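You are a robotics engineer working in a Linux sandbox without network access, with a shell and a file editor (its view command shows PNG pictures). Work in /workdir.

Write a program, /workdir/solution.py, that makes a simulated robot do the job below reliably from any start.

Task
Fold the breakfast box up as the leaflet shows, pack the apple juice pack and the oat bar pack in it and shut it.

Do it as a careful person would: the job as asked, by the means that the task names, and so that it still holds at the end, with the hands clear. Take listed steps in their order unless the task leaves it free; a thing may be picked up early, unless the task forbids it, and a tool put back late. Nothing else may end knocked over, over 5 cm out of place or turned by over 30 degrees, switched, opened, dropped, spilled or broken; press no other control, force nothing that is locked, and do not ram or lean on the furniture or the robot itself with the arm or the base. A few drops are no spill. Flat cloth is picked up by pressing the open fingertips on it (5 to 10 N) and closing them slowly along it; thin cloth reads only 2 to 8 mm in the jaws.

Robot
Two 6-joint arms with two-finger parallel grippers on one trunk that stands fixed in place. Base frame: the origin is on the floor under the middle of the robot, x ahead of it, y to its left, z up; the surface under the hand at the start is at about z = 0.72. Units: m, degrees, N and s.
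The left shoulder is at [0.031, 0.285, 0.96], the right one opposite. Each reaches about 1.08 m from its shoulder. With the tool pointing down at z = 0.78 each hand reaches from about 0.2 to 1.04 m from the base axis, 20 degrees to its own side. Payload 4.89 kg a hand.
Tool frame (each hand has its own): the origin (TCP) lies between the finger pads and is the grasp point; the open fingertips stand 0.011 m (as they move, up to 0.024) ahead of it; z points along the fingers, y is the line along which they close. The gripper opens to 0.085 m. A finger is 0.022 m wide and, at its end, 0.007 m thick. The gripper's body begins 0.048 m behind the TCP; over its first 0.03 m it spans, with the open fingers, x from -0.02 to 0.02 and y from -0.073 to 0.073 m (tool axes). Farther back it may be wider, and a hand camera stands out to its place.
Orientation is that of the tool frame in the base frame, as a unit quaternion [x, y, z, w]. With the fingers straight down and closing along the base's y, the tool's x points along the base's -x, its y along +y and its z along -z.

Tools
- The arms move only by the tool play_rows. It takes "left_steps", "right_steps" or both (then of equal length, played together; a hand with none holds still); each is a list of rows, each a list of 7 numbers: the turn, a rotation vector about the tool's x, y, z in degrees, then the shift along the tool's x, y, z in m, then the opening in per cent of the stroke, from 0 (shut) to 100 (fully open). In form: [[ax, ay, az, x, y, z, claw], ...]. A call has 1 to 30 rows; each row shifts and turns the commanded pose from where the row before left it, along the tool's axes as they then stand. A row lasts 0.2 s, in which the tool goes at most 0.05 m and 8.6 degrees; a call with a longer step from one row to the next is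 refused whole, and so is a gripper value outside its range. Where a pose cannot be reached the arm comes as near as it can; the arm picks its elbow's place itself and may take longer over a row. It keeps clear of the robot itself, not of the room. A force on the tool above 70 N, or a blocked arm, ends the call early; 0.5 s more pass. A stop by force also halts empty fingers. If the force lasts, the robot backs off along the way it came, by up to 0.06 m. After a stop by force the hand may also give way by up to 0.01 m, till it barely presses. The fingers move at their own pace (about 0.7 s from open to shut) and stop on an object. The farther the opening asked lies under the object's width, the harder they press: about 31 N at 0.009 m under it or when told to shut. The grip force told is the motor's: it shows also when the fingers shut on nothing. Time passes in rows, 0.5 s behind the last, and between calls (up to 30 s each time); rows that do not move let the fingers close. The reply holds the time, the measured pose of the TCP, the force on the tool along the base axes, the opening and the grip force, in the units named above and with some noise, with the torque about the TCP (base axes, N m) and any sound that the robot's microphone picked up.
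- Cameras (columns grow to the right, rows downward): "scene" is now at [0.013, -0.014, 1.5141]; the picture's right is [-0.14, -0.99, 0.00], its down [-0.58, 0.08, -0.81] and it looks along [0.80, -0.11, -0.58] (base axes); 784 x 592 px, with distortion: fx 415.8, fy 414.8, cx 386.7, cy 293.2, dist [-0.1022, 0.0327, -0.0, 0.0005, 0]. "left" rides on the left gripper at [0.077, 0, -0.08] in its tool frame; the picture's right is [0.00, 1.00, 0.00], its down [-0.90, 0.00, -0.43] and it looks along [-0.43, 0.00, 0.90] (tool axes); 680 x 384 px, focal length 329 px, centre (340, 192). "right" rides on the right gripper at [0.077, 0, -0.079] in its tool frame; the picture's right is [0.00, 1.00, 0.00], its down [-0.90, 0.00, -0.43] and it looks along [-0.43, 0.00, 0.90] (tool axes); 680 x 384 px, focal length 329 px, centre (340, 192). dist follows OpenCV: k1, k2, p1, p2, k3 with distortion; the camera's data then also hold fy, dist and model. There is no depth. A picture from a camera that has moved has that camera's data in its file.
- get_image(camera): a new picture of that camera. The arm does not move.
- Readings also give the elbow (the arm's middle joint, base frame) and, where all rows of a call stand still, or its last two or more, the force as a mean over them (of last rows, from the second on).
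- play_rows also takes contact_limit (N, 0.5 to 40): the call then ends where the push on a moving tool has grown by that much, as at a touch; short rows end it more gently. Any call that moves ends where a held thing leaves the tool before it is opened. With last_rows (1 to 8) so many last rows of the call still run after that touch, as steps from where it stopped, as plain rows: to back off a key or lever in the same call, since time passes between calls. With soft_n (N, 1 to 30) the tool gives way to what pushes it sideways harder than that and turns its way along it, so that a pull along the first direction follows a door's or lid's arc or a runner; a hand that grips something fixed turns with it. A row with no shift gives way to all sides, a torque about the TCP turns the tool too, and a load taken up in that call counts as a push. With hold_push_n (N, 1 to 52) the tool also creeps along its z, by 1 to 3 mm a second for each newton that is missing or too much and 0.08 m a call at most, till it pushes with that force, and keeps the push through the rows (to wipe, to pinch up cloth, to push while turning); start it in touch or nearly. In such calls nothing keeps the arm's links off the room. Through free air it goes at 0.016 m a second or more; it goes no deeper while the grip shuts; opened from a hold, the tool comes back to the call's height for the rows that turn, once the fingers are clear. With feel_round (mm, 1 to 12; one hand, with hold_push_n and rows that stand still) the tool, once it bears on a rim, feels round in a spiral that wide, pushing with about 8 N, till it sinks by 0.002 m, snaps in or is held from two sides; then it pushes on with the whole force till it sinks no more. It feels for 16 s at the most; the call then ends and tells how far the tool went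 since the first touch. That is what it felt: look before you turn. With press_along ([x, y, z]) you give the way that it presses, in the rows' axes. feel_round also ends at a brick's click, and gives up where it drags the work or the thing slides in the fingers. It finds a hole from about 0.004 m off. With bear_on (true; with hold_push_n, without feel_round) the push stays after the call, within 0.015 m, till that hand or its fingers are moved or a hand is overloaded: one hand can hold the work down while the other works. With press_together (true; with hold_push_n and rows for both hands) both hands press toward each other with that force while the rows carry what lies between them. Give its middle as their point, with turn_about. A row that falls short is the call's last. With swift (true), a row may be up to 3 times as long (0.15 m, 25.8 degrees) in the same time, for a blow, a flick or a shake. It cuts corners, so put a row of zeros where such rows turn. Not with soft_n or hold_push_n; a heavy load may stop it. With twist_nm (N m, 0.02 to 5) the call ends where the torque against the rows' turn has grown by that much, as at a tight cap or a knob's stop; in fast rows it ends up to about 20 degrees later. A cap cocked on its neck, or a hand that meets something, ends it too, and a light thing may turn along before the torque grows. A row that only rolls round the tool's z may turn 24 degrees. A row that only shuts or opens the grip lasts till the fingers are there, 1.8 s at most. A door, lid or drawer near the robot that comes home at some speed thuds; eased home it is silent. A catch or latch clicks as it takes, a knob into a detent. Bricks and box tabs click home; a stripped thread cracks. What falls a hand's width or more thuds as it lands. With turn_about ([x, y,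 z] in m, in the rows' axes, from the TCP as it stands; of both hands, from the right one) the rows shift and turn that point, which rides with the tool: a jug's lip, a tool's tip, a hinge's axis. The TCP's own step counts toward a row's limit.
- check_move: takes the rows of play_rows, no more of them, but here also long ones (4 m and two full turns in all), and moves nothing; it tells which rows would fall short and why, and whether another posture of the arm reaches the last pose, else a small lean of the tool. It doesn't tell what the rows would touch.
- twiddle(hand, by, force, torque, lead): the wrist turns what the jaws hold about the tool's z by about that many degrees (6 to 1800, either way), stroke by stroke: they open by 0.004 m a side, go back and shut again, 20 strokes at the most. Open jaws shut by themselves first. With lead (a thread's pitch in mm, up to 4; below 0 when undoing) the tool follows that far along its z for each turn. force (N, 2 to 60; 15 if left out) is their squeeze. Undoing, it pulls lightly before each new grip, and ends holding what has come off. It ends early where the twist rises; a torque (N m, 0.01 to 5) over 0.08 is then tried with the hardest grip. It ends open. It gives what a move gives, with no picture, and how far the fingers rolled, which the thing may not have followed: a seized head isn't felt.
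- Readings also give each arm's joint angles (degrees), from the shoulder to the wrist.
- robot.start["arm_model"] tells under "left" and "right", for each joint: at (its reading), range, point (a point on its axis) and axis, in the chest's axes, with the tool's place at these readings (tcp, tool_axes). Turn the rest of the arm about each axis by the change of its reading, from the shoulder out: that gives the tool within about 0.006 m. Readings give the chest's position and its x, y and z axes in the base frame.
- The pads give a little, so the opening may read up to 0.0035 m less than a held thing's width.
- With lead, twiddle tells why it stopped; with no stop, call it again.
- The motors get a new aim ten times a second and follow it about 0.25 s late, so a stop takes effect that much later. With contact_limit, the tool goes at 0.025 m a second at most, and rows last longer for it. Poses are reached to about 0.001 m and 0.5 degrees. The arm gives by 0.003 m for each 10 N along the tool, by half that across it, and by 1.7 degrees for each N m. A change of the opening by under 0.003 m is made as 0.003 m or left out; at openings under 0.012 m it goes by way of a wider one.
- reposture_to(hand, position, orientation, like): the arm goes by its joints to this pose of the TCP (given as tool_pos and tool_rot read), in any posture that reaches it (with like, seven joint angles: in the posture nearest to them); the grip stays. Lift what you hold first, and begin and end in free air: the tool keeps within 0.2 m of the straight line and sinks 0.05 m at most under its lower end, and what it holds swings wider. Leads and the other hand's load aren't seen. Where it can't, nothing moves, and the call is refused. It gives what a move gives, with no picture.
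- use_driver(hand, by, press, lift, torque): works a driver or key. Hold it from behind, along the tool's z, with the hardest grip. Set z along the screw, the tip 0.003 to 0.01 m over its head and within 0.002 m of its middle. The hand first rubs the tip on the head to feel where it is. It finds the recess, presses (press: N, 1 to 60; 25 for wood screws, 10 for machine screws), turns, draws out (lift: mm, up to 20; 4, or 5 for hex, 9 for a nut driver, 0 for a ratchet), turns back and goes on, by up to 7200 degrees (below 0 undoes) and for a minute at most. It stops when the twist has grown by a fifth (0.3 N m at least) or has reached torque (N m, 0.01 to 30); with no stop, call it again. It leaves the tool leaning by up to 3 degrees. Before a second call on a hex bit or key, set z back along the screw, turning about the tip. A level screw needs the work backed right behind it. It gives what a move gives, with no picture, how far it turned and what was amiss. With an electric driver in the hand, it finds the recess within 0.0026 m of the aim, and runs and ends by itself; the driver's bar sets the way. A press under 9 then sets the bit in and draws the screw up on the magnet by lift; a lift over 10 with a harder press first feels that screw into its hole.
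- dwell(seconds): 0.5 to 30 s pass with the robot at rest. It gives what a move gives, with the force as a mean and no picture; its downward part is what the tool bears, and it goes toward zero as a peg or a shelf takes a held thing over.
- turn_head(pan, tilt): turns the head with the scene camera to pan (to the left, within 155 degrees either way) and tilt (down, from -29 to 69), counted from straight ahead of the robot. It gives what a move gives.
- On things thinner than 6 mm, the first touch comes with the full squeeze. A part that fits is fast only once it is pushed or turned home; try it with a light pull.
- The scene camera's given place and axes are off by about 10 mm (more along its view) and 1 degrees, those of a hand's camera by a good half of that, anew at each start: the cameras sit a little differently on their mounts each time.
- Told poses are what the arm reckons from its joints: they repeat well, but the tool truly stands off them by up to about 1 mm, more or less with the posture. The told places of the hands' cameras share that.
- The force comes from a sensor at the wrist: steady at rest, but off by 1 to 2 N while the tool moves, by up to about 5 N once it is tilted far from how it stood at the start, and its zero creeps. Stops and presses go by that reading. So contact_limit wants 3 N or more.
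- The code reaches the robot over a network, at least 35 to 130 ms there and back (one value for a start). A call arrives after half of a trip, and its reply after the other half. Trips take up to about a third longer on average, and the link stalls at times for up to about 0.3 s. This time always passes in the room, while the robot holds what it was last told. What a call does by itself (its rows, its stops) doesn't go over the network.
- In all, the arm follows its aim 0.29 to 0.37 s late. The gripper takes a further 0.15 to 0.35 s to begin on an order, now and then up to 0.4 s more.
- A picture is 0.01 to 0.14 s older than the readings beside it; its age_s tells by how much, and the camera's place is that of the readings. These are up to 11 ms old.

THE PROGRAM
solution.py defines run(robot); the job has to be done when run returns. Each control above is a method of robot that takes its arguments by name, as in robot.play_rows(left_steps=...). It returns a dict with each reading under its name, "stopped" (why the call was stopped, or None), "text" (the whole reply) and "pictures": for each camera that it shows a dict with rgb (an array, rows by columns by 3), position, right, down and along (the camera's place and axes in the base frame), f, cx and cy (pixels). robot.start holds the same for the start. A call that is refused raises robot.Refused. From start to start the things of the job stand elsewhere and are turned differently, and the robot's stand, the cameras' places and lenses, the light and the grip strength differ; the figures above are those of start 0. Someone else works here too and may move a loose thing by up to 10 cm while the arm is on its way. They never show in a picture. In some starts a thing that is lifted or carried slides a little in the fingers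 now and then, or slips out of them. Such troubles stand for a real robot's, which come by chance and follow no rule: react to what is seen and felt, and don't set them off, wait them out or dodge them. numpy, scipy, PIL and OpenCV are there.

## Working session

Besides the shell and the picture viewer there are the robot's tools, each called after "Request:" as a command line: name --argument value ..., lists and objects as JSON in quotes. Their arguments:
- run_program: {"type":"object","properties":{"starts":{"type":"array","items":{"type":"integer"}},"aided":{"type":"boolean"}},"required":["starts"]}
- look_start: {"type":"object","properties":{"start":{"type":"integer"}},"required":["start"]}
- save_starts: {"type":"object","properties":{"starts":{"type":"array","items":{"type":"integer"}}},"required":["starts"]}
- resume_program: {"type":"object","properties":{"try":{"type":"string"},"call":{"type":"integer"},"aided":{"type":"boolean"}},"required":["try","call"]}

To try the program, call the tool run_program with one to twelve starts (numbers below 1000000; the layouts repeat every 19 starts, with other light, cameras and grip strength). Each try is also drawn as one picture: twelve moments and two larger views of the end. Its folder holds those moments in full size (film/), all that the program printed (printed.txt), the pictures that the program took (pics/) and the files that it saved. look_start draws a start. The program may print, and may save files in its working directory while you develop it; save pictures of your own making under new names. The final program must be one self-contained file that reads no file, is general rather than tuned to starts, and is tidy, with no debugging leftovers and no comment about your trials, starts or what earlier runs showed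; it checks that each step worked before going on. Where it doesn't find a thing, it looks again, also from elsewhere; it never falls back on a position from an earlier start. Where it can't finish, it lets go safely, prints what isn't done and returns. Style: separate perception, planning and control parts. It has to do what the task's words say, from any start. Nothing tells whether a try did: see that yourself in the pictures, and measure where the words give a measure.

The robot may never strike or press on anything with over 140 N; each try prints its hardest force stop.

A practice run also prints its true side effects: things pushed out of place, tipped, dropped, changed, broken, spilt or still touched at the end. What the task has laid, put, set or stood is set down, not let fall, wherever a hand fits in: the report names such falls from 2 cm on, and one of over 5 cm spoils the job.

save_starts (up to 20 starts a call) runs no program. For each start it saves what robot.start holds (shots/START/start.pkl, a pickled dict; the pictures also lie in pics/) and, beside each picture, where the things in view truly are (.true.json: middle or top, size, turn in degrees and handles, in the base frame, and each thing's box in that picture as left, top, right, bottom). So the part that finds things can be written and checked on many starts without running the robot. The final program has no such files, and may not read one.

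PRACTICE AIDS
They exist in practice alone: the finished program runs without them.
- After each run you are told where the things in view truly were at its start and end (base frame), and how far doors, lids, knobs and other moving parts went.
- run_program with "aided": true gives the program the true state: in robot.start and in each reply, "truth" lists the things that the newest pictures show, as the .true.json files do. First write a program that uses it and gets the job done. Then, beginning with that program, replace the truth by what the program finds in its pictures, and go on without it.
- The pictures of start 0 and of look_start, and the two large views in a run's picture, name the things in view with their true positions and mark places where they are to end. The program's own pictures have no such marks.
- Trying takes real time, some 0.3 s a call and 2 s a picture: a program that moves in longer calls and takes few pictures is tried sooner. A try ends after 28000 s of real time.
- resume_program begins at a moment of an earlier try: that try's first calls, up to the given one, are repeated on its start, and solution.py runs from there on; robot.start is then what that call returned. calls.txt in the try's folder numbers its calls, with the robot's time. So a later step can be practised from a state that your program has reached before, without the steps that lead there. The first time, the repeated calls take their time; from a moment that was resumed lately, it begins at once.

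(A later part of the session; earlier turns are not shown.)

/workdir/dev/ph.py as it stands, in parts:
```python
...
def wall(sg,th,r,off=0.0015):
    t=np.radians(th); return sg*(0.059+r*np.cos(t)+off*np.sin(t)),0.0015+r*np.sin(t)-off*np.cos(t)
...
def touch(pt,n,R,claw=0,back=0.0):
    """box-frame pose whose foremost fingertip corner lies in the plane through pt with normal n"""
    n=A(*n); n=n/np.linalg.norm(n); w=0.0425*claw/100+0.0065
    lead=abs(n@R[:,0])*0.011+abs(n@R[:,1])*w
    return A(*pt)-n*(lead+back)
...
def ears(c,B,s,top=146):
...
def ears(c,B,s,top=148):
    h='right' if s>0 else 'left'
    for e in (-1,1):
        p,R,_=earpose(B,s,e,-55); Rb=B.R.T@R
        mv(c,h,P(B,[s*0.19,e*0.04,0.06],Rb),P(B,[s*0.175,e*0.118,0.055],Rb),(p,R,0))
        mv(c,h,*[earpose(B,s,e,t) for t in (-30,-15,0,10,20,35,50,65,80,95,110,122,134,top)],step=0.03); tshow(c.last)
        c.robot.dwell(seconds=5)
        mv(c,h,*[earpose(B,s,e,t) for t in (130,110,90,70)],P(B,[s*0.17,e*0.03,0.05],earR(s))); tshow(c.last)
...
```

```bash
mkdir -p /workdir/src; cd /workdir/src; cat > 1_geometry.py <<'E'
"""Folds the breakfast box, packs the oat bar and the apple juice, and shuts the lid.

The flat blank is drawn to the table's edge, where a finger can get under its panels.  One hand
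then holds it down while the other folds; each crease is bent well past a right angle, because
the card springs back.  Lengths are in metres and angles in degrees.

Parts: geometry, perception, planning, control, and the job itself.
"""
import re
from collections import namedtuple

import cv2
import numpy as np
from scipy.spatial.transform import Rotation


class Trouble(Exception):
    """A step could not be done."""


# ======================================================================================
# Geometry
# ======================================================================================

TABLE_Z = 0.72
CARD = 0.003                    # thickness of the card
SET_SHARE = 0.587               # share of a held fold that a crease keeps
HANDS = ('left', 'right')
SIDE = {'left': -1, 'right': 1}
HAND = {-1: 'left', 1: 'right'}
END = {-1: 'front', 1: 'back'}

STROKE = 0.085
PAD_HALF_WIDTH = 0.011
PAD_THICKNESS = 0.0065

Pose = namedtuple('Pose', 'position rotation opening')
Panel = namedtuple('Panel', 'parent pivot axis outline')
Pack = namedtuple('Pack', 'name length width height')

BAR = Pack('oat bar pack', 0.104, 0.038, 0.018)
JUICE = Pack('apple juice pack', 0.088, 0.047, 0.032)


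def vec(*values):
    return np.array(values, float)


def unit(angle):
    return vec(np.cos(np.radians(angle)), np.sin(np.radians(angle)))


def heading(direction):
    return float(np.degrees(np.arctan2(direction[1], direction[0])))


def wrap(angle, period=360):
    return (angle + period / 2) % period - period / 2


def turn(axis, angle):
    return cv2.Rodrigues(vec(*axis) * np.radians(angle))[0]


def rx(angle):
    return turn((1, 0, 0), angle)


def ry(angle):
    return turn((0, 1, 0), angle)


def rz(angle):
    return turn((0, 0, 1), angle)


class Frame:
    """An upright frame on the table top.

    For the box, X runs to its right, Y to its lid, and the origin is the middle of its floor.
    For a pack, X runs along its length.
    """

    def __init__(self, x, y, yaw):
        self.x, self.y, self.yaw = float(x), float(y), float(yaw)
        self.origin = vec(x, y, TABLE_Z)
        self.rotation = rz(yaw)

    def to_base(self, points):
        return np.asarray(points, float) @ self.rotation.T + self.origin

    def to_local(self, points):
        return (np.asarray(points, float) - self.origin) @ self.rotation

    def place(self, pose):
        return Pose(self.to_base(pose.position), self.rotation @ pose.rotation, pose.opening)

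    def offset_to(self, other):
        """Distance and turn from this frame to another."""
        return np.hypot(other.x - self.x, other.y - self.y), wrap(other.yaw - self.yaw)

    def towards(self, other, share):
        return Frame(self.x + (other.x - self.x) * share, self.y + (other.y - self.y) * share,
                     self.yaw + wrap(other.yaw - self.yaw) * share)


def build_net():
    """The panels of the flat blank, in the box's frame."""
    def oblong(x0, x1, y0, y1):
        return [(x0, y0), (x1, y0), (x1, y1), (x0, y1)]

    def panel(parent, pivot, axis, outline, flip=(1, 1)):
        outline = np.array(outline, float) * flip / 1000
        return Panel(parent, vec(*pivot, 0) / 1000, vec(*axis, 0),
                     outline if flip[0] * flip[1] > 0 else outline[::-1])

    ear = [(90, 62), (140, 62), (144, 65.5), (144, 109.5), (119, 123.3), (90, 125.3)]
    wing = [(82, 130), (92, 131.5), (102, 135), (112, 142), (122, 152), (133, 167), (142.5, 181),
            (142.5, 214), (82, 235)]
    flap = [(-78, 242.5), (78, 242.5), (78, 290), (66, 304), (-66, 304), (-78, 290)]
    inner = [(169.1, -56.5), (235, -53), (235, 53), (169.1, 56.5)]
    net = {'floor': panel(None, (0, 0), (0, 0), oblong(-93.2, 93.2, -59, 59)),
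           'front wall': panel('floor', (0, -59), (-1, 0), oblong(-90, 90, -127.3, -59)),
           'back wall': panel('floor', (0, 59), (1, 0), oblong(-90, 90, 59, 128)),
           'lid': panel('back wall', (0, 128), (1, 0), oblong(-82, 82, 128, 242.5)),
           'flap': panel('lid', (0, 242.5), (1, 0), flap)}
    for side, name in HAND.items():
        def add(part, parent, hinge_x, outline, end=1):
            net[f'{name} {part}'] = panel(parent, (side * hinge_x, 0), (0, -side), outline, (side, end))

        add('front ear', 'front wall', 89.9, ear, -1)
        add('back ear', 'back wall', 89.9, ear)
        add('outer wall', 'floor', 93.2, oblong(93.2, 162.3, -60.2, 60.2))
        add('wall top', f'{name} outer wall', 162.3, oblong(162.3, 169.1, -57, 57))
        add('inner wall', f'{name} wall top', 169.1, inner)
        add('wing', 'lid', 82, wing)
    return net


NET = build_net()


def panel_frames(angles):
    """For each panel the rotation and shift that take its flat mid-plane to its folded place."""
    frames = {'floor': (np.eye(3), vec(0, 0, CARD / 2))}
    for name, panel in NET.items():
        if panel.parent:
            rotation, shift = frames[panel.parent]
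            fold = turn(panel.axis, angles.get(name, 0))
            frames[name] = (rotation @ fold, shift + rotation @ (panel.pivot - fold @ panel.pivot))
    return frames


class Box:
    """What is known of the box: where it stands and how far each crease is folded."""

    def __init__(self, frame, angles=None):
        self.frame = frame
        self.angles = {**dict.fromkeys(NET, 0.0), **(angles or {})}

    def folded(self, angles):
        return Box(self.frame, {**self.angles, **angles})
E
cat > 3_planning.py <<'E'


# ======================================================================================
# Planning: poses and paths of the hands, in the box's frame unless said otherwise
# ======================================================================================

ACROSS = np.array([[0., -1, 0], [-1, 0, 0], [0, 0, -1]])    # fingers down, closing along X
WALL_Y = 0.059                                               # creases of the front and back wall
SIDE_CREASE = vec(0.0932, CARD / 2)                          # (X, z) of a side wall's crease
SIDE_FACE = 0.0945                                           # X of a standing side wall's outside
LID_HINGE = vec(0, WALL_Y, 0.0705)
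LID_LENGTH = 0.1145
SHOULDER_AXIS = {'left': vec(0.06, 0.42), 'right': vec(0.06, -0.42)}
EASY_REACH = 0.885                                           # from that axis, with upright fingers
WRIST_LENGTH = 0.3


def lengthwise(camera_side):
    """Fingers down and closing along Y, with the hand's camera on the given side."""
    return rz(90 * camera_side) @ ACROSS


def from_side(side, tilt):
    """Fingers down and closing along X, with the hand leaning out to the given side."""
    return ry(side * tilt) @ ACROSS


def tip_ahead(opening):
    return 0.0237 - 0.013 * (opening / STROKE) ** 2.5


def at_tip(point, rotation, opening=0.0, tool_point=None):
    """The pose that puts the middle between the fingertips, or a given tool point, at a point."""
    if tool_point is None:
        tool_point = (0, 0, tip_ahead(opening))
    return Pose(vec(*point) - rotation @ vec(*tool_point), rotation, opening)


def touching(point, push, rotation, opening=0.0, gap=0.0):
    """The pose whose foremost fingertip corner lies in the plane that is pushed at a point."""
    lead = (abs(push @ rotation[:, 0]) * PAD_HALF_WIDTH
            + abs(push @ rotation[:, 1]) * (opening / 2 + PAD_THICKNESS))
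    return at_tip(vec(*point) - push * (lead + gap), rotation, opening)


def shifted(pose, shift, opening=None):
    return Pose(pose.position + shift, pose.rotation, pose.opening if opening is None else opening)


def swung(pose, pivot, rotation):
    return Pose(pivot + rotation @ (pose.position - pivot), rotation @ pose.rotation, pose.opening)


def standby(side):
    """Beside the box and above it, with the camera on it."""
    return at_tip((side * 0.22, -0.01, 0.15), from_side(side, 30))


def parked(hand):
    """Clear of the table and of the scene camera's view of it (base frame)."""
    return Pose(vec(0.47, -SIDE[hand] * 0.38, 0.99), rz(-90) @ ACROSS, STROKE)


def survey_poses(hand, middle):
    """Views of the flat blank from which a hand's camera can be calibrated (base frame)."""
    side = SIDE[hand]
    here = Frame(min(middle[0], 0.78), np.clip(middle[1], -0.1, 0.1), -90)
    return [here.place(at_tip((side * 0.17, -0.12, 0.25), ACROSS, STROKE)),
            here.place(at_tip((side * 0.16, -0.06, 0.21), rz(side * 85) @ ACROSS, STROKE)),
            here.place(at_tip((side * 0.19, -0.09, 0.17), from_side(side, 25), STROKE))]


# ---- Holding the box down

def on_floor(spot, rotation, opening=0.0, height=0.0):
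    """The lowest fingertip corner at a height over the table."""
    return touching((*spot, height), vec(0, 0, -1), rotation, opening)


Hold = namedtuple('Hold', 'spot rotation opening')

ROCKING_HOLD = Hold((-0.03, -0.029), lengthwise(-1), 0.0425)
BACK_WALL_HOLD = Hold((0.01, -0.019), rx(24) @ ACROSS, 0.051)
FRONT_WALL_HOLD = Hold((-0.025, 0.03), rx(3) @ from_side(-1, 22), 0.0)


def middle_hold(side):
    return Hold((side * 0.02, 0), ACROSS, 0.051)


def side_wall_hold(side):
    """Holds the floor on one side while the side wall opposite is folded."""
    return Hold((side * 0.04, 0.003), ry(side * 10) @ lengthwise(side), 0.0213)


def on_rim(side, height):
    """Both fingertips on a side wall's outer top edge, clear of the lid's wing."""
    return at_tip((side * 0.099, -0.003, 0.0695 + height), ry(side * 28) @ lengthwise(side), 0.047)


# ---- Moving the flat blank

DRAG_SPOTS = [(-0.13, 0.02), (0.13, 0.02), (-0.11, 0.19), (0.11, 0.19), (0, 0.2), (0, -0.09),
              (-0.11, -0.09), (0.11, -0.09)]


def drag_stage(start, goal):
    """As much of the way as the two hands can take in one go."""
    swing = abs(start.offset_to(goal)[1])
    return start.towards(goal, min(1, 40 / max(swing, 1)))


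def drag_spots(start, goal, edge):
    """A spot of the blank for each hand: far apart, and over the table all the way."""
    ends = np.array([[frame.to_base((*spot, 0)) for spot in DRAG_SPOTS] for frame in (start, goal)])
    usable = [i for i in range(len(DRAG_SPOTS)) if min(edge.depth(end) for end in ends[:, i]) > 0.02]
    pairs = [(min(ends[:, i, 1] - ends[:, j, 1]), i, j) for i in usable for j in usable]
    apart, left, right = max(pairs, default=(0, 0, 0))
    if apart < 0.19:
        raise Trouble('the blank offers no place for both hands')
    return {'left': DRAG_SPOTS[left], 'right': DRAG_SPOTS[right]}


def slide_frames(start, goal):
    """Frames that lead the fingers; they go a little far, since the card lags behind them."""
    distance, swing = start.offset_to(goal)
    count = int(max(distance / 0.01, abs(swing) / 3)) + 2
    return [start.towards(goal, 1.13 * share) for share in np.arange(1, count + 1) / count]


# ---- Front and back wall

def wall_point(end, angle, radius, off=CARD / 2):
    """(Y, z) of a point off the outside of the front (-1) or back (1) wall."""
    y, z = vec(WALL_Y, CARD / 2) + radius * unit(angle) - off * unit(angle + 90)
    return end * y, z


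def wall_push(end, angle, radius, x, rotation):
    across, up = unit(angle + 90)
    return touching((x, *wall_point(end, angle, radius)), vec(0, end * across, up), rotation)


def wall_angle_at(end, pose):
    """How far the shut fingers of a pose hold the front or back wall folded."""
    corners = np.array([(x, y, tip_ahead(0)) for x in (-PAD_HALF_WIDTH, PAD_HALF_WIDTH)
                        for y in (-PAD_THICKNESS, PAD_THICKNESS)]) @ pose.rotation.T + pose.position
    out, up = end * corners[:, 1] - WALL_Y, corners[:, 2] - CARD / 2
    return np.degrees(np.arctan2(up, out) + np.arcsin(CARD / 2 / np.hypot(out, up))).max()


UNDER_LID = rz(8) @ from_side(1, 55)
BESIDE_FLAP = at_tip((0.12, 0.262, 0.055), from_side(1, 55))
UNDER_FLAP = at_tip((0.06, 0.246, 0.05), from_side(1, 55))
BEFORE_WALL = ry(10) @ rx(35) @ ACROSS


def behind_wall(side):
    return rx(-38) @ from_side(side, 25)


def under_lid(angle):
    """Carries the lid, and with it the back wall, at an angle."""
    cos, sin = unit(angle)
    return at_tip((0.063, *wall_point(1, angle, 0.19, CARD / 2 + 0.011 * sin + 0.026 * cos)), UNDER_LID)


def back_wall_pose(angle):
    return wall_push(1, angle, 0.052, 0.02, behind_wall(1))


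def back_wall_raising():
    """Lifts the lid upright, slides down behind it and pushes the back wall over."""
    return ([under_lid(angle) for angle in (50, 60, 70, 80)]
            + [wall_push(1, 88, 0.15, 0.07, UNDER_LID),
               wall_push(1, 90, 0.11, 0.07, rx(-22) @ UNDER_LID),
               wall_push(1, 92, 0.06, 0.07, rx(-40) @ from_side(1, 55)),
               wall_push(1, 100, 0.052, 0.05, behind_wall(1))]
            + [back_wall_pose(angle) for angle in (110, 120, 130, 138, 145, 150, 155)])


def back_wall_leaving():
    return ([back_wall_pose(angle) for angle in (160, 145, 130, 115, 100, 85, 75)]
            + [at_tip((0.06, 0.14, 0.06), behind_wall(1)), at_tip((0.17, 0.16, 0.08), behind_wall(1)),
               at_tip((0.22, 0.06, 0.15), from_side(1, 30)), standby(1)])


def front_wall_pose(angle):
    """Below 55 degrees the finger's side carries the wall's edge; above, its tip pushes."""
    if angle < 55:
        edge = vec(0.03, *wall_point(-1, angle, 0.0683))
        return at_tip(edge + BEFORE_WALL @ vec(0.012, 0, 0.017), BEFORE_WALL)
    return wall_push(-1, angle, 0.051, 0.03, BEFORE_WALL)


def front_wall_raising():
    first = front_wall_pose(0)
    return ([at_tip((0.06, -0.15, 0.06), BEFORE_WALL),
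             shifted(first, BEFORE_WALL @ vec(0.006, 0, -0.04)), shifted(first, BEFORE_WALL @ vec(0.006, 0, 0))]
            + [front_wall_pose(angle) for angle in range(0, 151, 10)])


def front_wall_leaving():
    return ([front_wall_pose(angle) for angle in (160, 145, 130, 115, 100, 85)]
            + [at_tip((0.04, -0.09, 0.1), BEFORE_WALL), at_tip((0.18, -0.05, 0.11), from_side(1, 30)),
               standby(1)])


def wall_righting(side, end, angle=91):
    """The way to the outside of the front or back wall, and the pose that holds it upright."""
    if end > 0:
        rotation = behind_wall(side)
        way = [at_tip((side * 0.2, 0.06, 0.06), from_side(side, 50)),
               at_tip((side * 0.19, 0.14, 0.05), rx(-19) @ from_side(side, 45)),
               at_tip((side * 0.12, 0.13, 0.05), rotation), at_tip((side * 0.06, 0.1, 0.052), rotation),
               wall_push(1, 78, 0.052, side * 0.06, rotation)]
        return way, wall_push(1, angle, 0.052, side * 0.06, rotation)
    rotation = from_side(side, 42)
    way = [at_tip((side * x, y, z), rotation) for x, y, z in
           ((0.135, -0.06, 0.055), (0.125, -0.09, 0.055), (0.075, -0.09, 0.052), (0.075, -0.08, 0.052))]
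    return way, wall_push(-1, angle, 0.051, side * 0.075, rotation)


# ---- Ears

def ear_pose(side, end, angle):
    rotation = from_side(side, np.interp(angle, [10, 60], [58, 50]) if end > 0 else 42)
    cos, sin = unit(angle)
    if angle < 0:
        return at_tip((side * 0.128, end * (0.0735 - 0.054 * sin), 0.026), rotation)
    hinge = vec(side * 0.0899, end * (WALL_Y + 0.001), np.interp(angle, [10, 60], [0.026, 0.022]))
    return touching(hinge + 0.04 * vec(side * cos, -end * sin, 0), vec(-side * sin, -end * cos, 0),
                    rotation, gap=CARD / 2)


def ear_folding(side, end):
    rotation = ear_pose(side, end, -55).rotation
    angles = (-55, -30, -15, 0, 10, 20, 35, 50, 65, 80, 95, 110, 122, 134, 153)
    return ([at_tip((side * 0.19, end * 0.04, 0.06), rotation),
             at_tip((side * 0.175, end * 0.118, 0.055), rotation)]
            + [ear_pose(side, end, angle) for angle in angles])


def ear_leaving(side, end):
    return ([ear_pose(side, end, angle) for angle in (130, 110, 90, 70)]
            + [at_tip((side * 0.17, end * 0.03, 0.05), from_side(side, 50))])


# ---- Side walls

def under_side(side):
    return rz(-side * 12) @ from_side(side, 55)


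def side_wall_dive(side):
    """Round the table's edge to below the overhanging corner of the side panel."""
    return [at_tip((side * x, -0.056, z), under_side(side))
            for x, z in ((0.27, 0.04), (0.262, 0.02), (0.256, -0.012), (0.222, -0.029))]


def two_tips(side, inner, outer, y=-0.005, lean=0):
    """One fingertip at each of two (X, z) points."""
    span = inner - outer
    x, z = (inner + outer) / 2
    rotation = ry(side * heading((-span[0], span[1]))) @ rx(lean) @ ACROSS
    return at_tip((side * x, y, z + PAD_HALF_WIDTH * unit(lean)[1]), rotation,
                  min(np.linalg.norm(span), STROKE))


def side_wall_lifting(side):
    """Lifts the side panel by its corner, then spreads the fingers along it."""
    def carrying(angle, radius, y):
        x, z = SIDE_CREASE + radius * unit(angle) - 0.007 * unit(angle + 90)
        return at_tip((side * x, y, z), under_side(side))

    return ([carrying(angle, 0.128, -0.054) for angle in (-5, 5, 15, 25, 35, 45)]
            + [carrying(55, 0.124, -0.005)]
            + [side_wall_raised(side, 55 + k, 0.012 * k) for k in range(1, 7)])


def side_wall_raised(side, angle, spread=0.072):
    inner = SIDE_CREASE + 0.124 * unit(angle) - 0.004 * unit(angle + 90)
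    return two_tips(side, inner, inner - spread * unit(122))


def side_wall_rolled(side, angle):
    """One finger backs the outer wall while the other rolls the inner wall over the ears."""
    crease = vec(SIDE_CREASE[0], 0.0706) + 0.0068 * unit(90 + min(0.8 * angle, 95))
    radius = np.interp(angle, [100, 150], [0.048, 0.056])
    inner = crease + radius * unit(90 + angle) - CARD / 2 * unit(180 + angle)
    y = np.interp(angle, [115, 150], [-0.003, 0.015])
    if angle < 45:
        return two_tips(side, inner, inner - 0.072 * unit(122), y)
    height = np.interp(angle, [45, 70, 90, 120, 145], [0.05, 0.045, 0.042, 0.034, 0.023])
    return two_tips(side, inner, vec(SIDE_FACE, inner[1] if angle > 145 else height), y,
                    np.interp(angle, [115, 150], [0, 24]))


def side_wall_rolling(side):
    return [side_wall_rolled(side, angle) for angle in
            (10, 20, 30, 45, 52, 60, 68, 76, 84, 92, 100, 108, 114, 120, 126, 132, 138, 144, 150, 155)]


def astride_side_wall(side, width, height):
    return at_tip((side * (SIDE_FACE - width / 2), 0.015, height), rx(24) @ ACROSS, width)


def side_wall_closing(side):
    return [astride_side_wall(side, width, height) for width, height in
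            ((0.029, 0.0225), (0.025, 0.023), (0.021, 0.0235), (0.017, 0.0245), (0.0135, 0.0255))]


def side_wall_pinch(side, height):
    return astride_side_wall(side, 0.0098, height)._replace(opening=0.008)


# ---- Packs

GRIP_DEPTH = {BAR: 0.012, JUICE: 0.013}
SQUEEZE = 0.003
PLACE_IN_BOX = {BAR: (0.002, 0), JUICE: (-0.015, -6)}       # Y of the pack and lean of the hand
BAR_HOME_Y = 0.032


class Grip:
    """How a hand takes a pack by its long sides."""

    def __init__(self, hand, pack, frame):
        side = SIDE[hand]
        self.hand, self.pack = hand, pack
        easiest = 180 + side * 45
        self.frame = Frame(frame.x, frame.y, easiest + wrap(frame.yaw - easiest, 180))
        outward = self.frame.origin[:2] - SHOULDER_AXIS[hand]
        distance = np.linalg.norm(outward)
        lean = turn((outward[1] / distance, -outward[0] / distance, 0),
                    np.degrees(max(0, distance - EASY_REACH) / WRIST_LENGTH))
        self.rotation = self.frame.rotation.T @ lean @ self.frame.rotation @ lengthwise(1)
        self.shut = pack.width - SQUEEZE
        self.middle = vec(0, 0, tip_ahead(self.shut) + pack.height / 2 - GRIP_DEPTH[pack])

    def pose(self, height, opening):
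        """At a height over the place where the pack lies (base frame)."""
        return self.frame.place(at_tip((0, 0, self.pack.height / 2 + height), self.rotation, opening,
                                       self.middle))

    def carrying(self, point, yaw=0.0, lean=0.0):
        """The pose that holds the pack level, with the middle of its underside at a point."""
        pitch = heading((self.rotation[0, 0], -self.rotation[2, 0]))
        rotation = rz(yaw) @ rx(lean) @ ry(pitch) @ lengthwise(1)
        lift = self.pack.height / 2 + self.pack.width / 2 * abs(unit(lean)[1])
        return at_tip(vec(*point) + (0, 0, lift), rotation, self.shut, self.middle)


def way_into_box(grip, box):
    """From where the pack lay, round the raised lid, to over its place in the box."""
    side = SIDE[grip.hand]
    start = box.frame.to_local(grip.frame.origin)
    yaw = 90 - side * 90
    y, lean = PLACE_IN_BOX[grip.pack]
    way = []
    if start[1] > -0.01:
        wide = side * max(0.26, side * start[0])
        way += [grip.carrying((wide, start[1], 0.05), grip.frame.yaw - box.frame.yaw),
                grip.carrying((side * 0.25, -0.02, 0.09), yaw)]
    return way + [grip.carrying((side * 0.15, -0.02, 0.095), yaw), grip.carrying((0, -0.015, 0.095), yaw, lean)]


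def bar_pusher(y, height):
    return at_tip((0, y, height), rx(8) @ ACROSS)


# ---- Lid

def on_lid(lid, pose):
    """Takes a pose from the frame of the upright lid, with its origin in the hinge, to the box's."""
    return Pose(LID_HINGE + rx(lid) @ pose.position, rx(lid) @ pose.rotation, pose.opening)


def lid_pinch(side, lid, opening, back=0.0):
    """On the lid's top corner, across the flap's crease."""
    rotation = ry(side * 42) @ lengthwise(side)
    return on_lid(lid, at_tip((side * 0.054, 0, 0.103), rotation, opening, (0, 0, tip_ahead(0) + back)))


def wing_pose(side, lid, angle):
    cos, sin = unit(angle)
    point = vec(side * 0.082, 0, 0.068) + 0.043 * vec(side * cos, -sin, 0)
    return on_lid(lid, touching(point, vec(-side * sin, -cos, 0), from_side(side, 62), gap=CARD / 2))


def beside_wing(side, lid, x, y, z):
    return on_lid(lid, at_tip((side * x, y, z), from_side(side, 62)))


def wing_approach(side, lid):
    return [beside_wing(side, lid, 0.2, 0, 0.1), beside_wing(side, lid, 0.19, 0.035, 0.085)]


def wing_folding(side, lid):
    return ([beside_wing(side, lid, 0.125, 0.03, 0.068)]
            + [wing_pose(side, lid, angle) for angle in (*range(0, 136, 15), 146, 156)])


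def wing_leaving(side, lid):
    return ([wing_pose(side, lid, angle) for angle in (140, 120, 100, 80, 60)]
            + [beside_wing(side, lid, 0.2, -0.04, 0.1)])


FLAP_FOLD = 92      # the flap stays short of a right angle, so that its spring keeps the lid shut


def flap_pinch(lid, flap, opening, back=0.0):
    flat = at_tip((0.03, 0, 0.025), ry(30) @ lengthwise(1), opening, (0, 0, tip_ahead(0) + back))
    return on_lid(lid, shifted(swung(flat, np.zeros(3), rx(flap)), vec(0, 0, LID_LENGTH)))


def lid_point(lid, from_ridge):
    """(Y, z) on the lid's outside, at a distance from the flap's crease."""
    return LID_HINGE[1:] + (LID_LENGTH - from_ridge) * unit(90 + lid) + CARD / 2 * unit(lid)


def flap_point(lid, flap, from_ridge):
    ridge = LID_HINGE[1:] + LID_LENGTH * unit(90 + lid)
    return ridge + from_ridge * unit(90 + lid + flap) + CARD / 2 * unit(lid + flap)


def over_ridge(back_tip, tilt, opening):
    """The right hand astride the flap's crease, placed by the corner of its back fingertip."""
    return at_tip((0, *(back_tip - opening / 2 * unit(tilt))), rx(tilt) @ ry(40) @ lengthwise(1), opening,
                  (PAD_HALF_WIDTH, 0, tip_ahead(opening)))


def lid_approach(lid):
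    ridge = lid_point(lid, 0.01)
    return [over_ridge(vec(0.1, 0.26), -10, STROKE), over_ridge(ridge + (0.015, 0.03), -46, STROKE),
            over_ridge(ridge + (0.012, -0.002), -46, STROKE)]


def lid_lowering(lid):
    """The back finger stays near the ridge until the flap has swung under the front finger."""
    angles = (*np.linspace(lid, 14, 5), 22, 30, 36)
    return ([over_ridge(lid_point(angle, np.interp(angle, [14, 36], [0.009, 0.036])), -46, STROKE)
             for angle in angles] + [over_ridge(lid_point(38, 0.036), -42, 0.078)])


def flap_tucking():
    """The fingers bend the flap past a right angle and lead its edge in behind the front wall."""
    def astride(lid, flap):
        back_tip = lid_point(lid, 0.036)
        span = back_tip - flap_point(lid, flap, 0.034)
        return over_ridge(back_tip, heading(span), round(np.linalg.norm(span), 4))

    return [astride(lid, flap) for lid, flap in
            ((40, 60), (41, 75), (42, 90), (44, 103), (46, 115), (51, 115), (56, 115), (61, 115), (65, 115))]


def lid_pressing():
    return [over_ridge(lid_point(angle, 0.036), tilt, 0.066)
            for angle, tilt in ((67, 6), (72, -4), (78, -12), (85, -12), (91.5, -10))]
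E
cat > 4_control.py <<'E'


# ======================================================================================
# Control
# ======================================================================================

class Arms:
    """Turns paths of poses in the base frame into the robot's rows."""

    LOADED = 9          # N; a hand that bears more stands off its aim

    def __init__(self, robot):
        self.robot = robot
        self.reading = robot.start
        self.aim = {hand: self.measured(hand)._replace(opening=STROKE) for hand in HANDS}
        self.sounds = []

    def measured(self, hand):
        return Pose(vec(*self.reading[f'{hand}_tool_pos']),
                    Rotation.from_quat(self.reading[f'{hand}_tool_rot']).as_matrix(),
                    self.reading[f'{hand}_width'])

    def force(self, hand):
        return np.linalg.norm(self.reading[f'{hand}_wrist_force'])

    def grip_force(self, hand):
        return self.reading[f'{hand}_gripper_force']

    def move(self, hand, *poses, **options):
        return self.move_both({hand: poses}, **options)

    def move_both(self, paths, step=0.04, swing=8, settle=0, **options):
        """Follows straight lines through the poses; tells whether it got there without a touch."""
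        queue = {hand: self._divide(self.aim[hand], poses, step, swing) for hand, poses in paths.items()}
        while any(queue.values()):
            count = max(map(len, queue.values())) + settle
            settle = 0
            queue = {hand: poses + poses[-1:] * (count - len(poses)) for hand, poses in queue.items()}
            done = self._play({hand: poses[:30] for hand, poses in queue.items()}, options)
            if done is None:
                return False
            queue = {hand: self._divide(self.aim[hand], poses[done:done + 1], 0.045, 8.4) + poses[done + 1:]
                     for hand, poses in queue.items()}
        return True

    def press(self, hand, force, rows=4):
        """Presses down with a force, which stays until that hand moves again."""
        aim = self.aim[hand]
        self._play({hand: [aim] * rows}, dict(hold_push_n=force, bear_on=True,
                                              press_along=(-aim.rotation[2]).tolist()))

    def rise(self, hand, height, opening=None, **options):
        self.move(hand, shifted(self.aim[hand], vec(0, 0, height), opening), **options)

    def set_opening(self, hand, opening):
        self.move(hand, self.aim[hand]._replace(opening=opening), settle=3)

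    def wait(self, seconds):
        self.reading = self.robot.dwell(seconds=seconds)

    @staticmethod
    def _divide(start, poses, step, swing):
        rows = []
        for pose in poses:
            shift = pose.position - start.position
            spin = Rotation.from_matrix(start.rotation.T @ pose.rotation).as_rotvec()
            count = max(1, int(np.ceil(max(np.linalg.norm(shift) / step,
                                           np.degrees(np.linalg.norm(spin)) / swing))))
            rows += [Pose(start.position + shift * share,
                          start.rotation @ Rotation.from_rotvec(spin * share).as_matrix(), pose.opening)
                     for share in np.arange(1, count + 1) / count]
            start = pose
        return rows

    def _rows(self, hand, poses):
        rows, last = [], self.aim[hand]
        for pose in poses:
            spin = Rotation.from_matrix(last.rotation.T @ pose.rotation).as_rotvec(degrees=True)
            shift = last.rotation.T @ (pose.position - last.position)
            rows.append([*spin.tolist(), *shift.tolist(), float(np.clip(pose.opening / STROKE * 100, 0, 100))])
            last = pose
        return rows

    def _play(self, paths, options):
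        """Plays one call; gives the number of rows that were done, or None after a touch."""
        steps = {f'{hand}_steps': self._rows(hand, poses) for hand, poses in paths.items()}
        self.reading = self.robot.play_rows(**steps, **options)
        self.sounds.append(str(self.reading.get('heard') or ''))
        stopped = self.reading['stopped'] or ''
        short = 'short' in self.reading['text']
        row = re.search(r'row (\d+)', stopped)
        done = int(row.group(1)) if row else len(next(iter(paths.values())))
        for hand, poses in paths.items():
            self.aim[hand] = poses[min(done, len(poses)) - 1]
            if stopped or short or 'hold_push_n' in options or self.force(hand) < self.LOADED:
                self.aim[hand] = self.measured(hand)._replace(opening=self.aim[hand].opening)
        if 'held thing left' in stopped:
            return done - 1
        if 'contact_limit' in options and 'as was asked' in stopped:
            return None
        if stopped or short:
            raise Trouble(stopped or 'an arm could not reach its pose')
        return done
E
```

```text
(no output)
```

```bash
cd /workdir; grep -rh "STOP\|SHORT" runs/*/printed.txt | cut -c1-260 | sed 's/[0-9][0-9.]*/N/g' | sort | uniq -c | sort -rn | head -12
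```

```text
      9   STOP stopped in row N (right hand): the force on the tool changed by as much as was asked; the commanded pose now lies on the row's line, as far along as the tool got
      8   SHORT ["right hand out of reach, approached as far as the arm can: row N (row N: the arm would meet the robot's body; short by N m and N degrees)"]
      7   STOP stopped in row N (left hand): the force on the tool changed by as much as was asked; the commanded pose now lies on the row's line, as far along as the tool got
      5   STOP stopped in row N (right hand): the force on the tool changed by as much as was asked; the 
      5   SHORT ['right hand out of reach, approached as far as the arm can: row N (row N: joint N at its end (N is at the shoulder); short by N m and N degrees)']
      4   STOP stopped in row N (right hand): the force on the tool passed its limit at N N (the readings are from after the stop); the commanded pose is 
      3   STOP stopped in row N (right hand): the held thing left the tool; the commanded pose is now the measured one
      2   STOP stopped in row N (left hand): the force on the tool changed by as much as was asked; the c
      1   STOP stopped in row N (left hand): the held thing left the tool; the commanded pose is now the measured one
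```

```bash
cd /workdir; ls; ls src dev tmp runs; cat src/1_geometry.py
```

```text
dev
pics
runs
shots
solution.py
src
start0
tmp
dev:
__pycache__
lib.py
model.py
mont.py
ph.py
t1.py
t2.py
t3.py
t4.py
t5.py

runs:
002_start0
003_start17
004_start17
005_start17
006_start17
007_start17
008_start17
009_start17
010_start17
011_start17
012_start17
013_start17
014_start17
015_start17
016_start17
017_start17
018_start17
019_start17
020_start17
021_start17
022_start17
023_start17
024_start10
024_start16
024_start3
024_start5
025_start17
026_start17
027_start17
028_start17
029_start17
030_start17
031_start17
032_start17
033_start17
034_start17
035_start17
036_start17
037_start17
038_start17
039_start17
040_start17
041_start17
042_start17
043_start17
044_start17
045_start17
046_start17
047_start17
048_start17
049_start17

src:
1_geometry.py
3_planning.py
4_control.py

tmp:
003.png
005.png
008.png
010.png
012.png
a.png
b.png
leaf.png
rect.py
scenes0.png
scenes12.png
scenes16.png
scenes4.png
scenes8.png
sil.py
top.py
tops.png
tops2.py
"""Folds the breakfast box, packs the oat bar and the apple juice, and shuts the lid.

The flat blank is drawn to the table's edge, where a finger can get under its panels.  One hand
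then holds it down while the other folds; each crease is bent well past a right angle, because
the card springs back.  Lengths are in metres and angles in degrees.

Parts: geometry, perception, planning, control, and the job itself.
"""
import re
from collections import namedtuple

import cv2
import numpy as np
from scipy.spatial.transform import Rotation


class Trouble(Exception):
    """A step could not be done."""


# ======================================================================================
# Geometry
# ======================================================================================

TABLE_Z = 0.72
CARD = 0.003                    # thickness of the card
SET_SHARE = 0.587               # share of a held fold that a crease keeps
HANDS = ('left', 'right')
SIDE = {'left': -1, 'right': 1}
HAND = {-1: 'left', 1: 'right'}
END = {-1: 'front', 1: 'back'}

STROKE = 0.085
PAD_HALF_WIDTH = 0.011
PAD_THICKNESS = 0.0065

Pose = namedtuple('Pose', 'position rotation opening')
Panel = namedtuple('Panel', 'parent pivot axis outline')
Pack = namedtuple('Pack', 'name length width height')

BAR = Pack('oat bar pack', 0.104, 0.038, 0.018)
JUICE = Pack('apple juice pack', 0.088, 0.047, 0.032)


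def vec(*values):
    return np.array(values, float)


def unit(angle):
    return vec(np.cos(np.radians(angle)), np.sin(np.radians(angle)))


def heading(direction):
    return float(np.degrees(np.arctan2(direction[1], direction[0])))


def wrap(angle, period=360):
    return (angle + period / 2) % period - period / 2


def turn(axis, angle):
    return cv2.Rodrigues(vec(*axis) * np.radians(angle))[0]


def rx(angle):
    return turn((1, 0, 0), angle)


def ry(angle):
    return turn((0, 1, 0), angle)


def rz(angle):
    return turn((0, 0, 1), angle)


class Frame:
    """An upright frame on the table top.

    For the box, X runs to its right, Y to its lid, and the origin is the middle of its floor.
    For a pack, X runs along its length.
    """

    def __init__(self, x, y, yaw):
        self.x, self.y, self.yaw = float(x), float(y), float(yaw)
        self.origin = vec(x, y, TABLE_Z)
        self.rotation = rz(yaw)

    def to_base(self, points):
        return np.asarray(points, float) @ self.rotation.T + self.origin

    def to_local(self, points):
        return (np.asarray(points, float) - self.origin) @ self.rotation

    def place(self, pose):
        return Pose(self.to_base(pose.position), self.rotation @ pose.rotation, pose.opening)

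    def offset_to(self, other):
        """Distance and turn from this frame to another."""
        return np.hypot(other.x - self.x, other.y - self.y), wrap(other.yaw - self.yaw)

    def towards(self, other, share):
        return Frame(self.x + (other.x - self.x) * share, self.y + (other.y - self.y) * share,
                     self.yaw + wrap(other.yaw - self.yaw) * share)


def build_net():
    """The panels of the flat blank, in the box's frame."""
    def oblong(x0, x1, y0, y1):
        return [(x0, y0), (x1, y0), (x1, y1), (x0, y1)]

    def panel(parent, pivot, axis, outline, flip=(1, 1)):
        outline = np.array(outline, float) * flip / 1000
        return Panel(parent, vec(*pivot, 0) / 1000, vec(*axis, 0),
                     outline if flip[0] * flip[1] > 0 else outline[::-1])

    ear = [(90, 62), (140, 62), (144, 65.5), (144, 109.5), (119, 123.3), (90, 125.3)]
    wing = [(82, 130), (92, 131.5), (102, 135), (112, 142), (122, 152), (133, 167), (142.5, 181),
            (142.5, 214), (82, 235)]
    flap = [(-78, 242.5), (78, 242.5), (78, 290), (66, 304), (-66, 304), (-78, 290)]
    inner = [(169.1, -56.5), (235, -53), (235, 53), (169.1, 56.5)]
    net = {'floor': panel(None, (0, 0), (0, 0), oblong(-93.2, 93.2, -59, 59)),
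           'front wall': panel('floor', (0, -59), (-1, 0), oblong(-90, 90, -127.3, -59)),
           'back wall': panel('floor', (0, 59), (1, 0), oblong(-90, 90, 59, 128)),
           'lid': panel('back wall', (0, 128), (1, 0), oblong(-82, 82, 128, 242.5)),
           'flap': panel('lid', (0, 242.5), (1, 0), flap)}
    for side, name in HAND.items():
        def add(part, parent, hinge_x, outline, end=1):
            net[f'{name} {part}'] = panel(parent, (side * hinge_x, 0), (0, -side), outline, (side, end))

        add('front ear', 'front wall', 89.9, ear, -1)
        add('back ear', 'back wall', 89.9, ear)
        add('outer wall', 'floor', 93.2, oblong(93.2, 162.3, -60.2, 60.2))
        add('wall top', f'{name} outer wall', 162.3, oblong(162.3, 169.1, -57, 57))
        add('inner wall', f'{name} wall top', 169.1, inner)
        add('wing', 'lid', 82, wing)
    return net


NET = build_net()


def panel_frames(angles):
    """For each panel the rotation and shift that take its flat mid-plane to its folded place."""
    frames = {'floor': (np.eye(3), vec(0, 0, CARD / 2))}
    for name, panel in NET.items():
        if panel.parent:
            rotation, shift = frames[panel.parent]
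            fold = turn(panel.axis, angles.get(name, 0))
            frames[name] = (rotation @ fold, shift + rotation @ (panel.pivot - fold @ panel.pivot))
    return frames


class Box:
    """What is known of the box: where it stands and how far each crease is folded."""

    def __init__(self, frame, angles=None):
        self.frame = frame
        self.angles = {**dict.fromkeys(NET, 0.0), **(angles or {})}

    def folded(self, angles):
        return Box(self.frame, {**self.angles, **angles})
```

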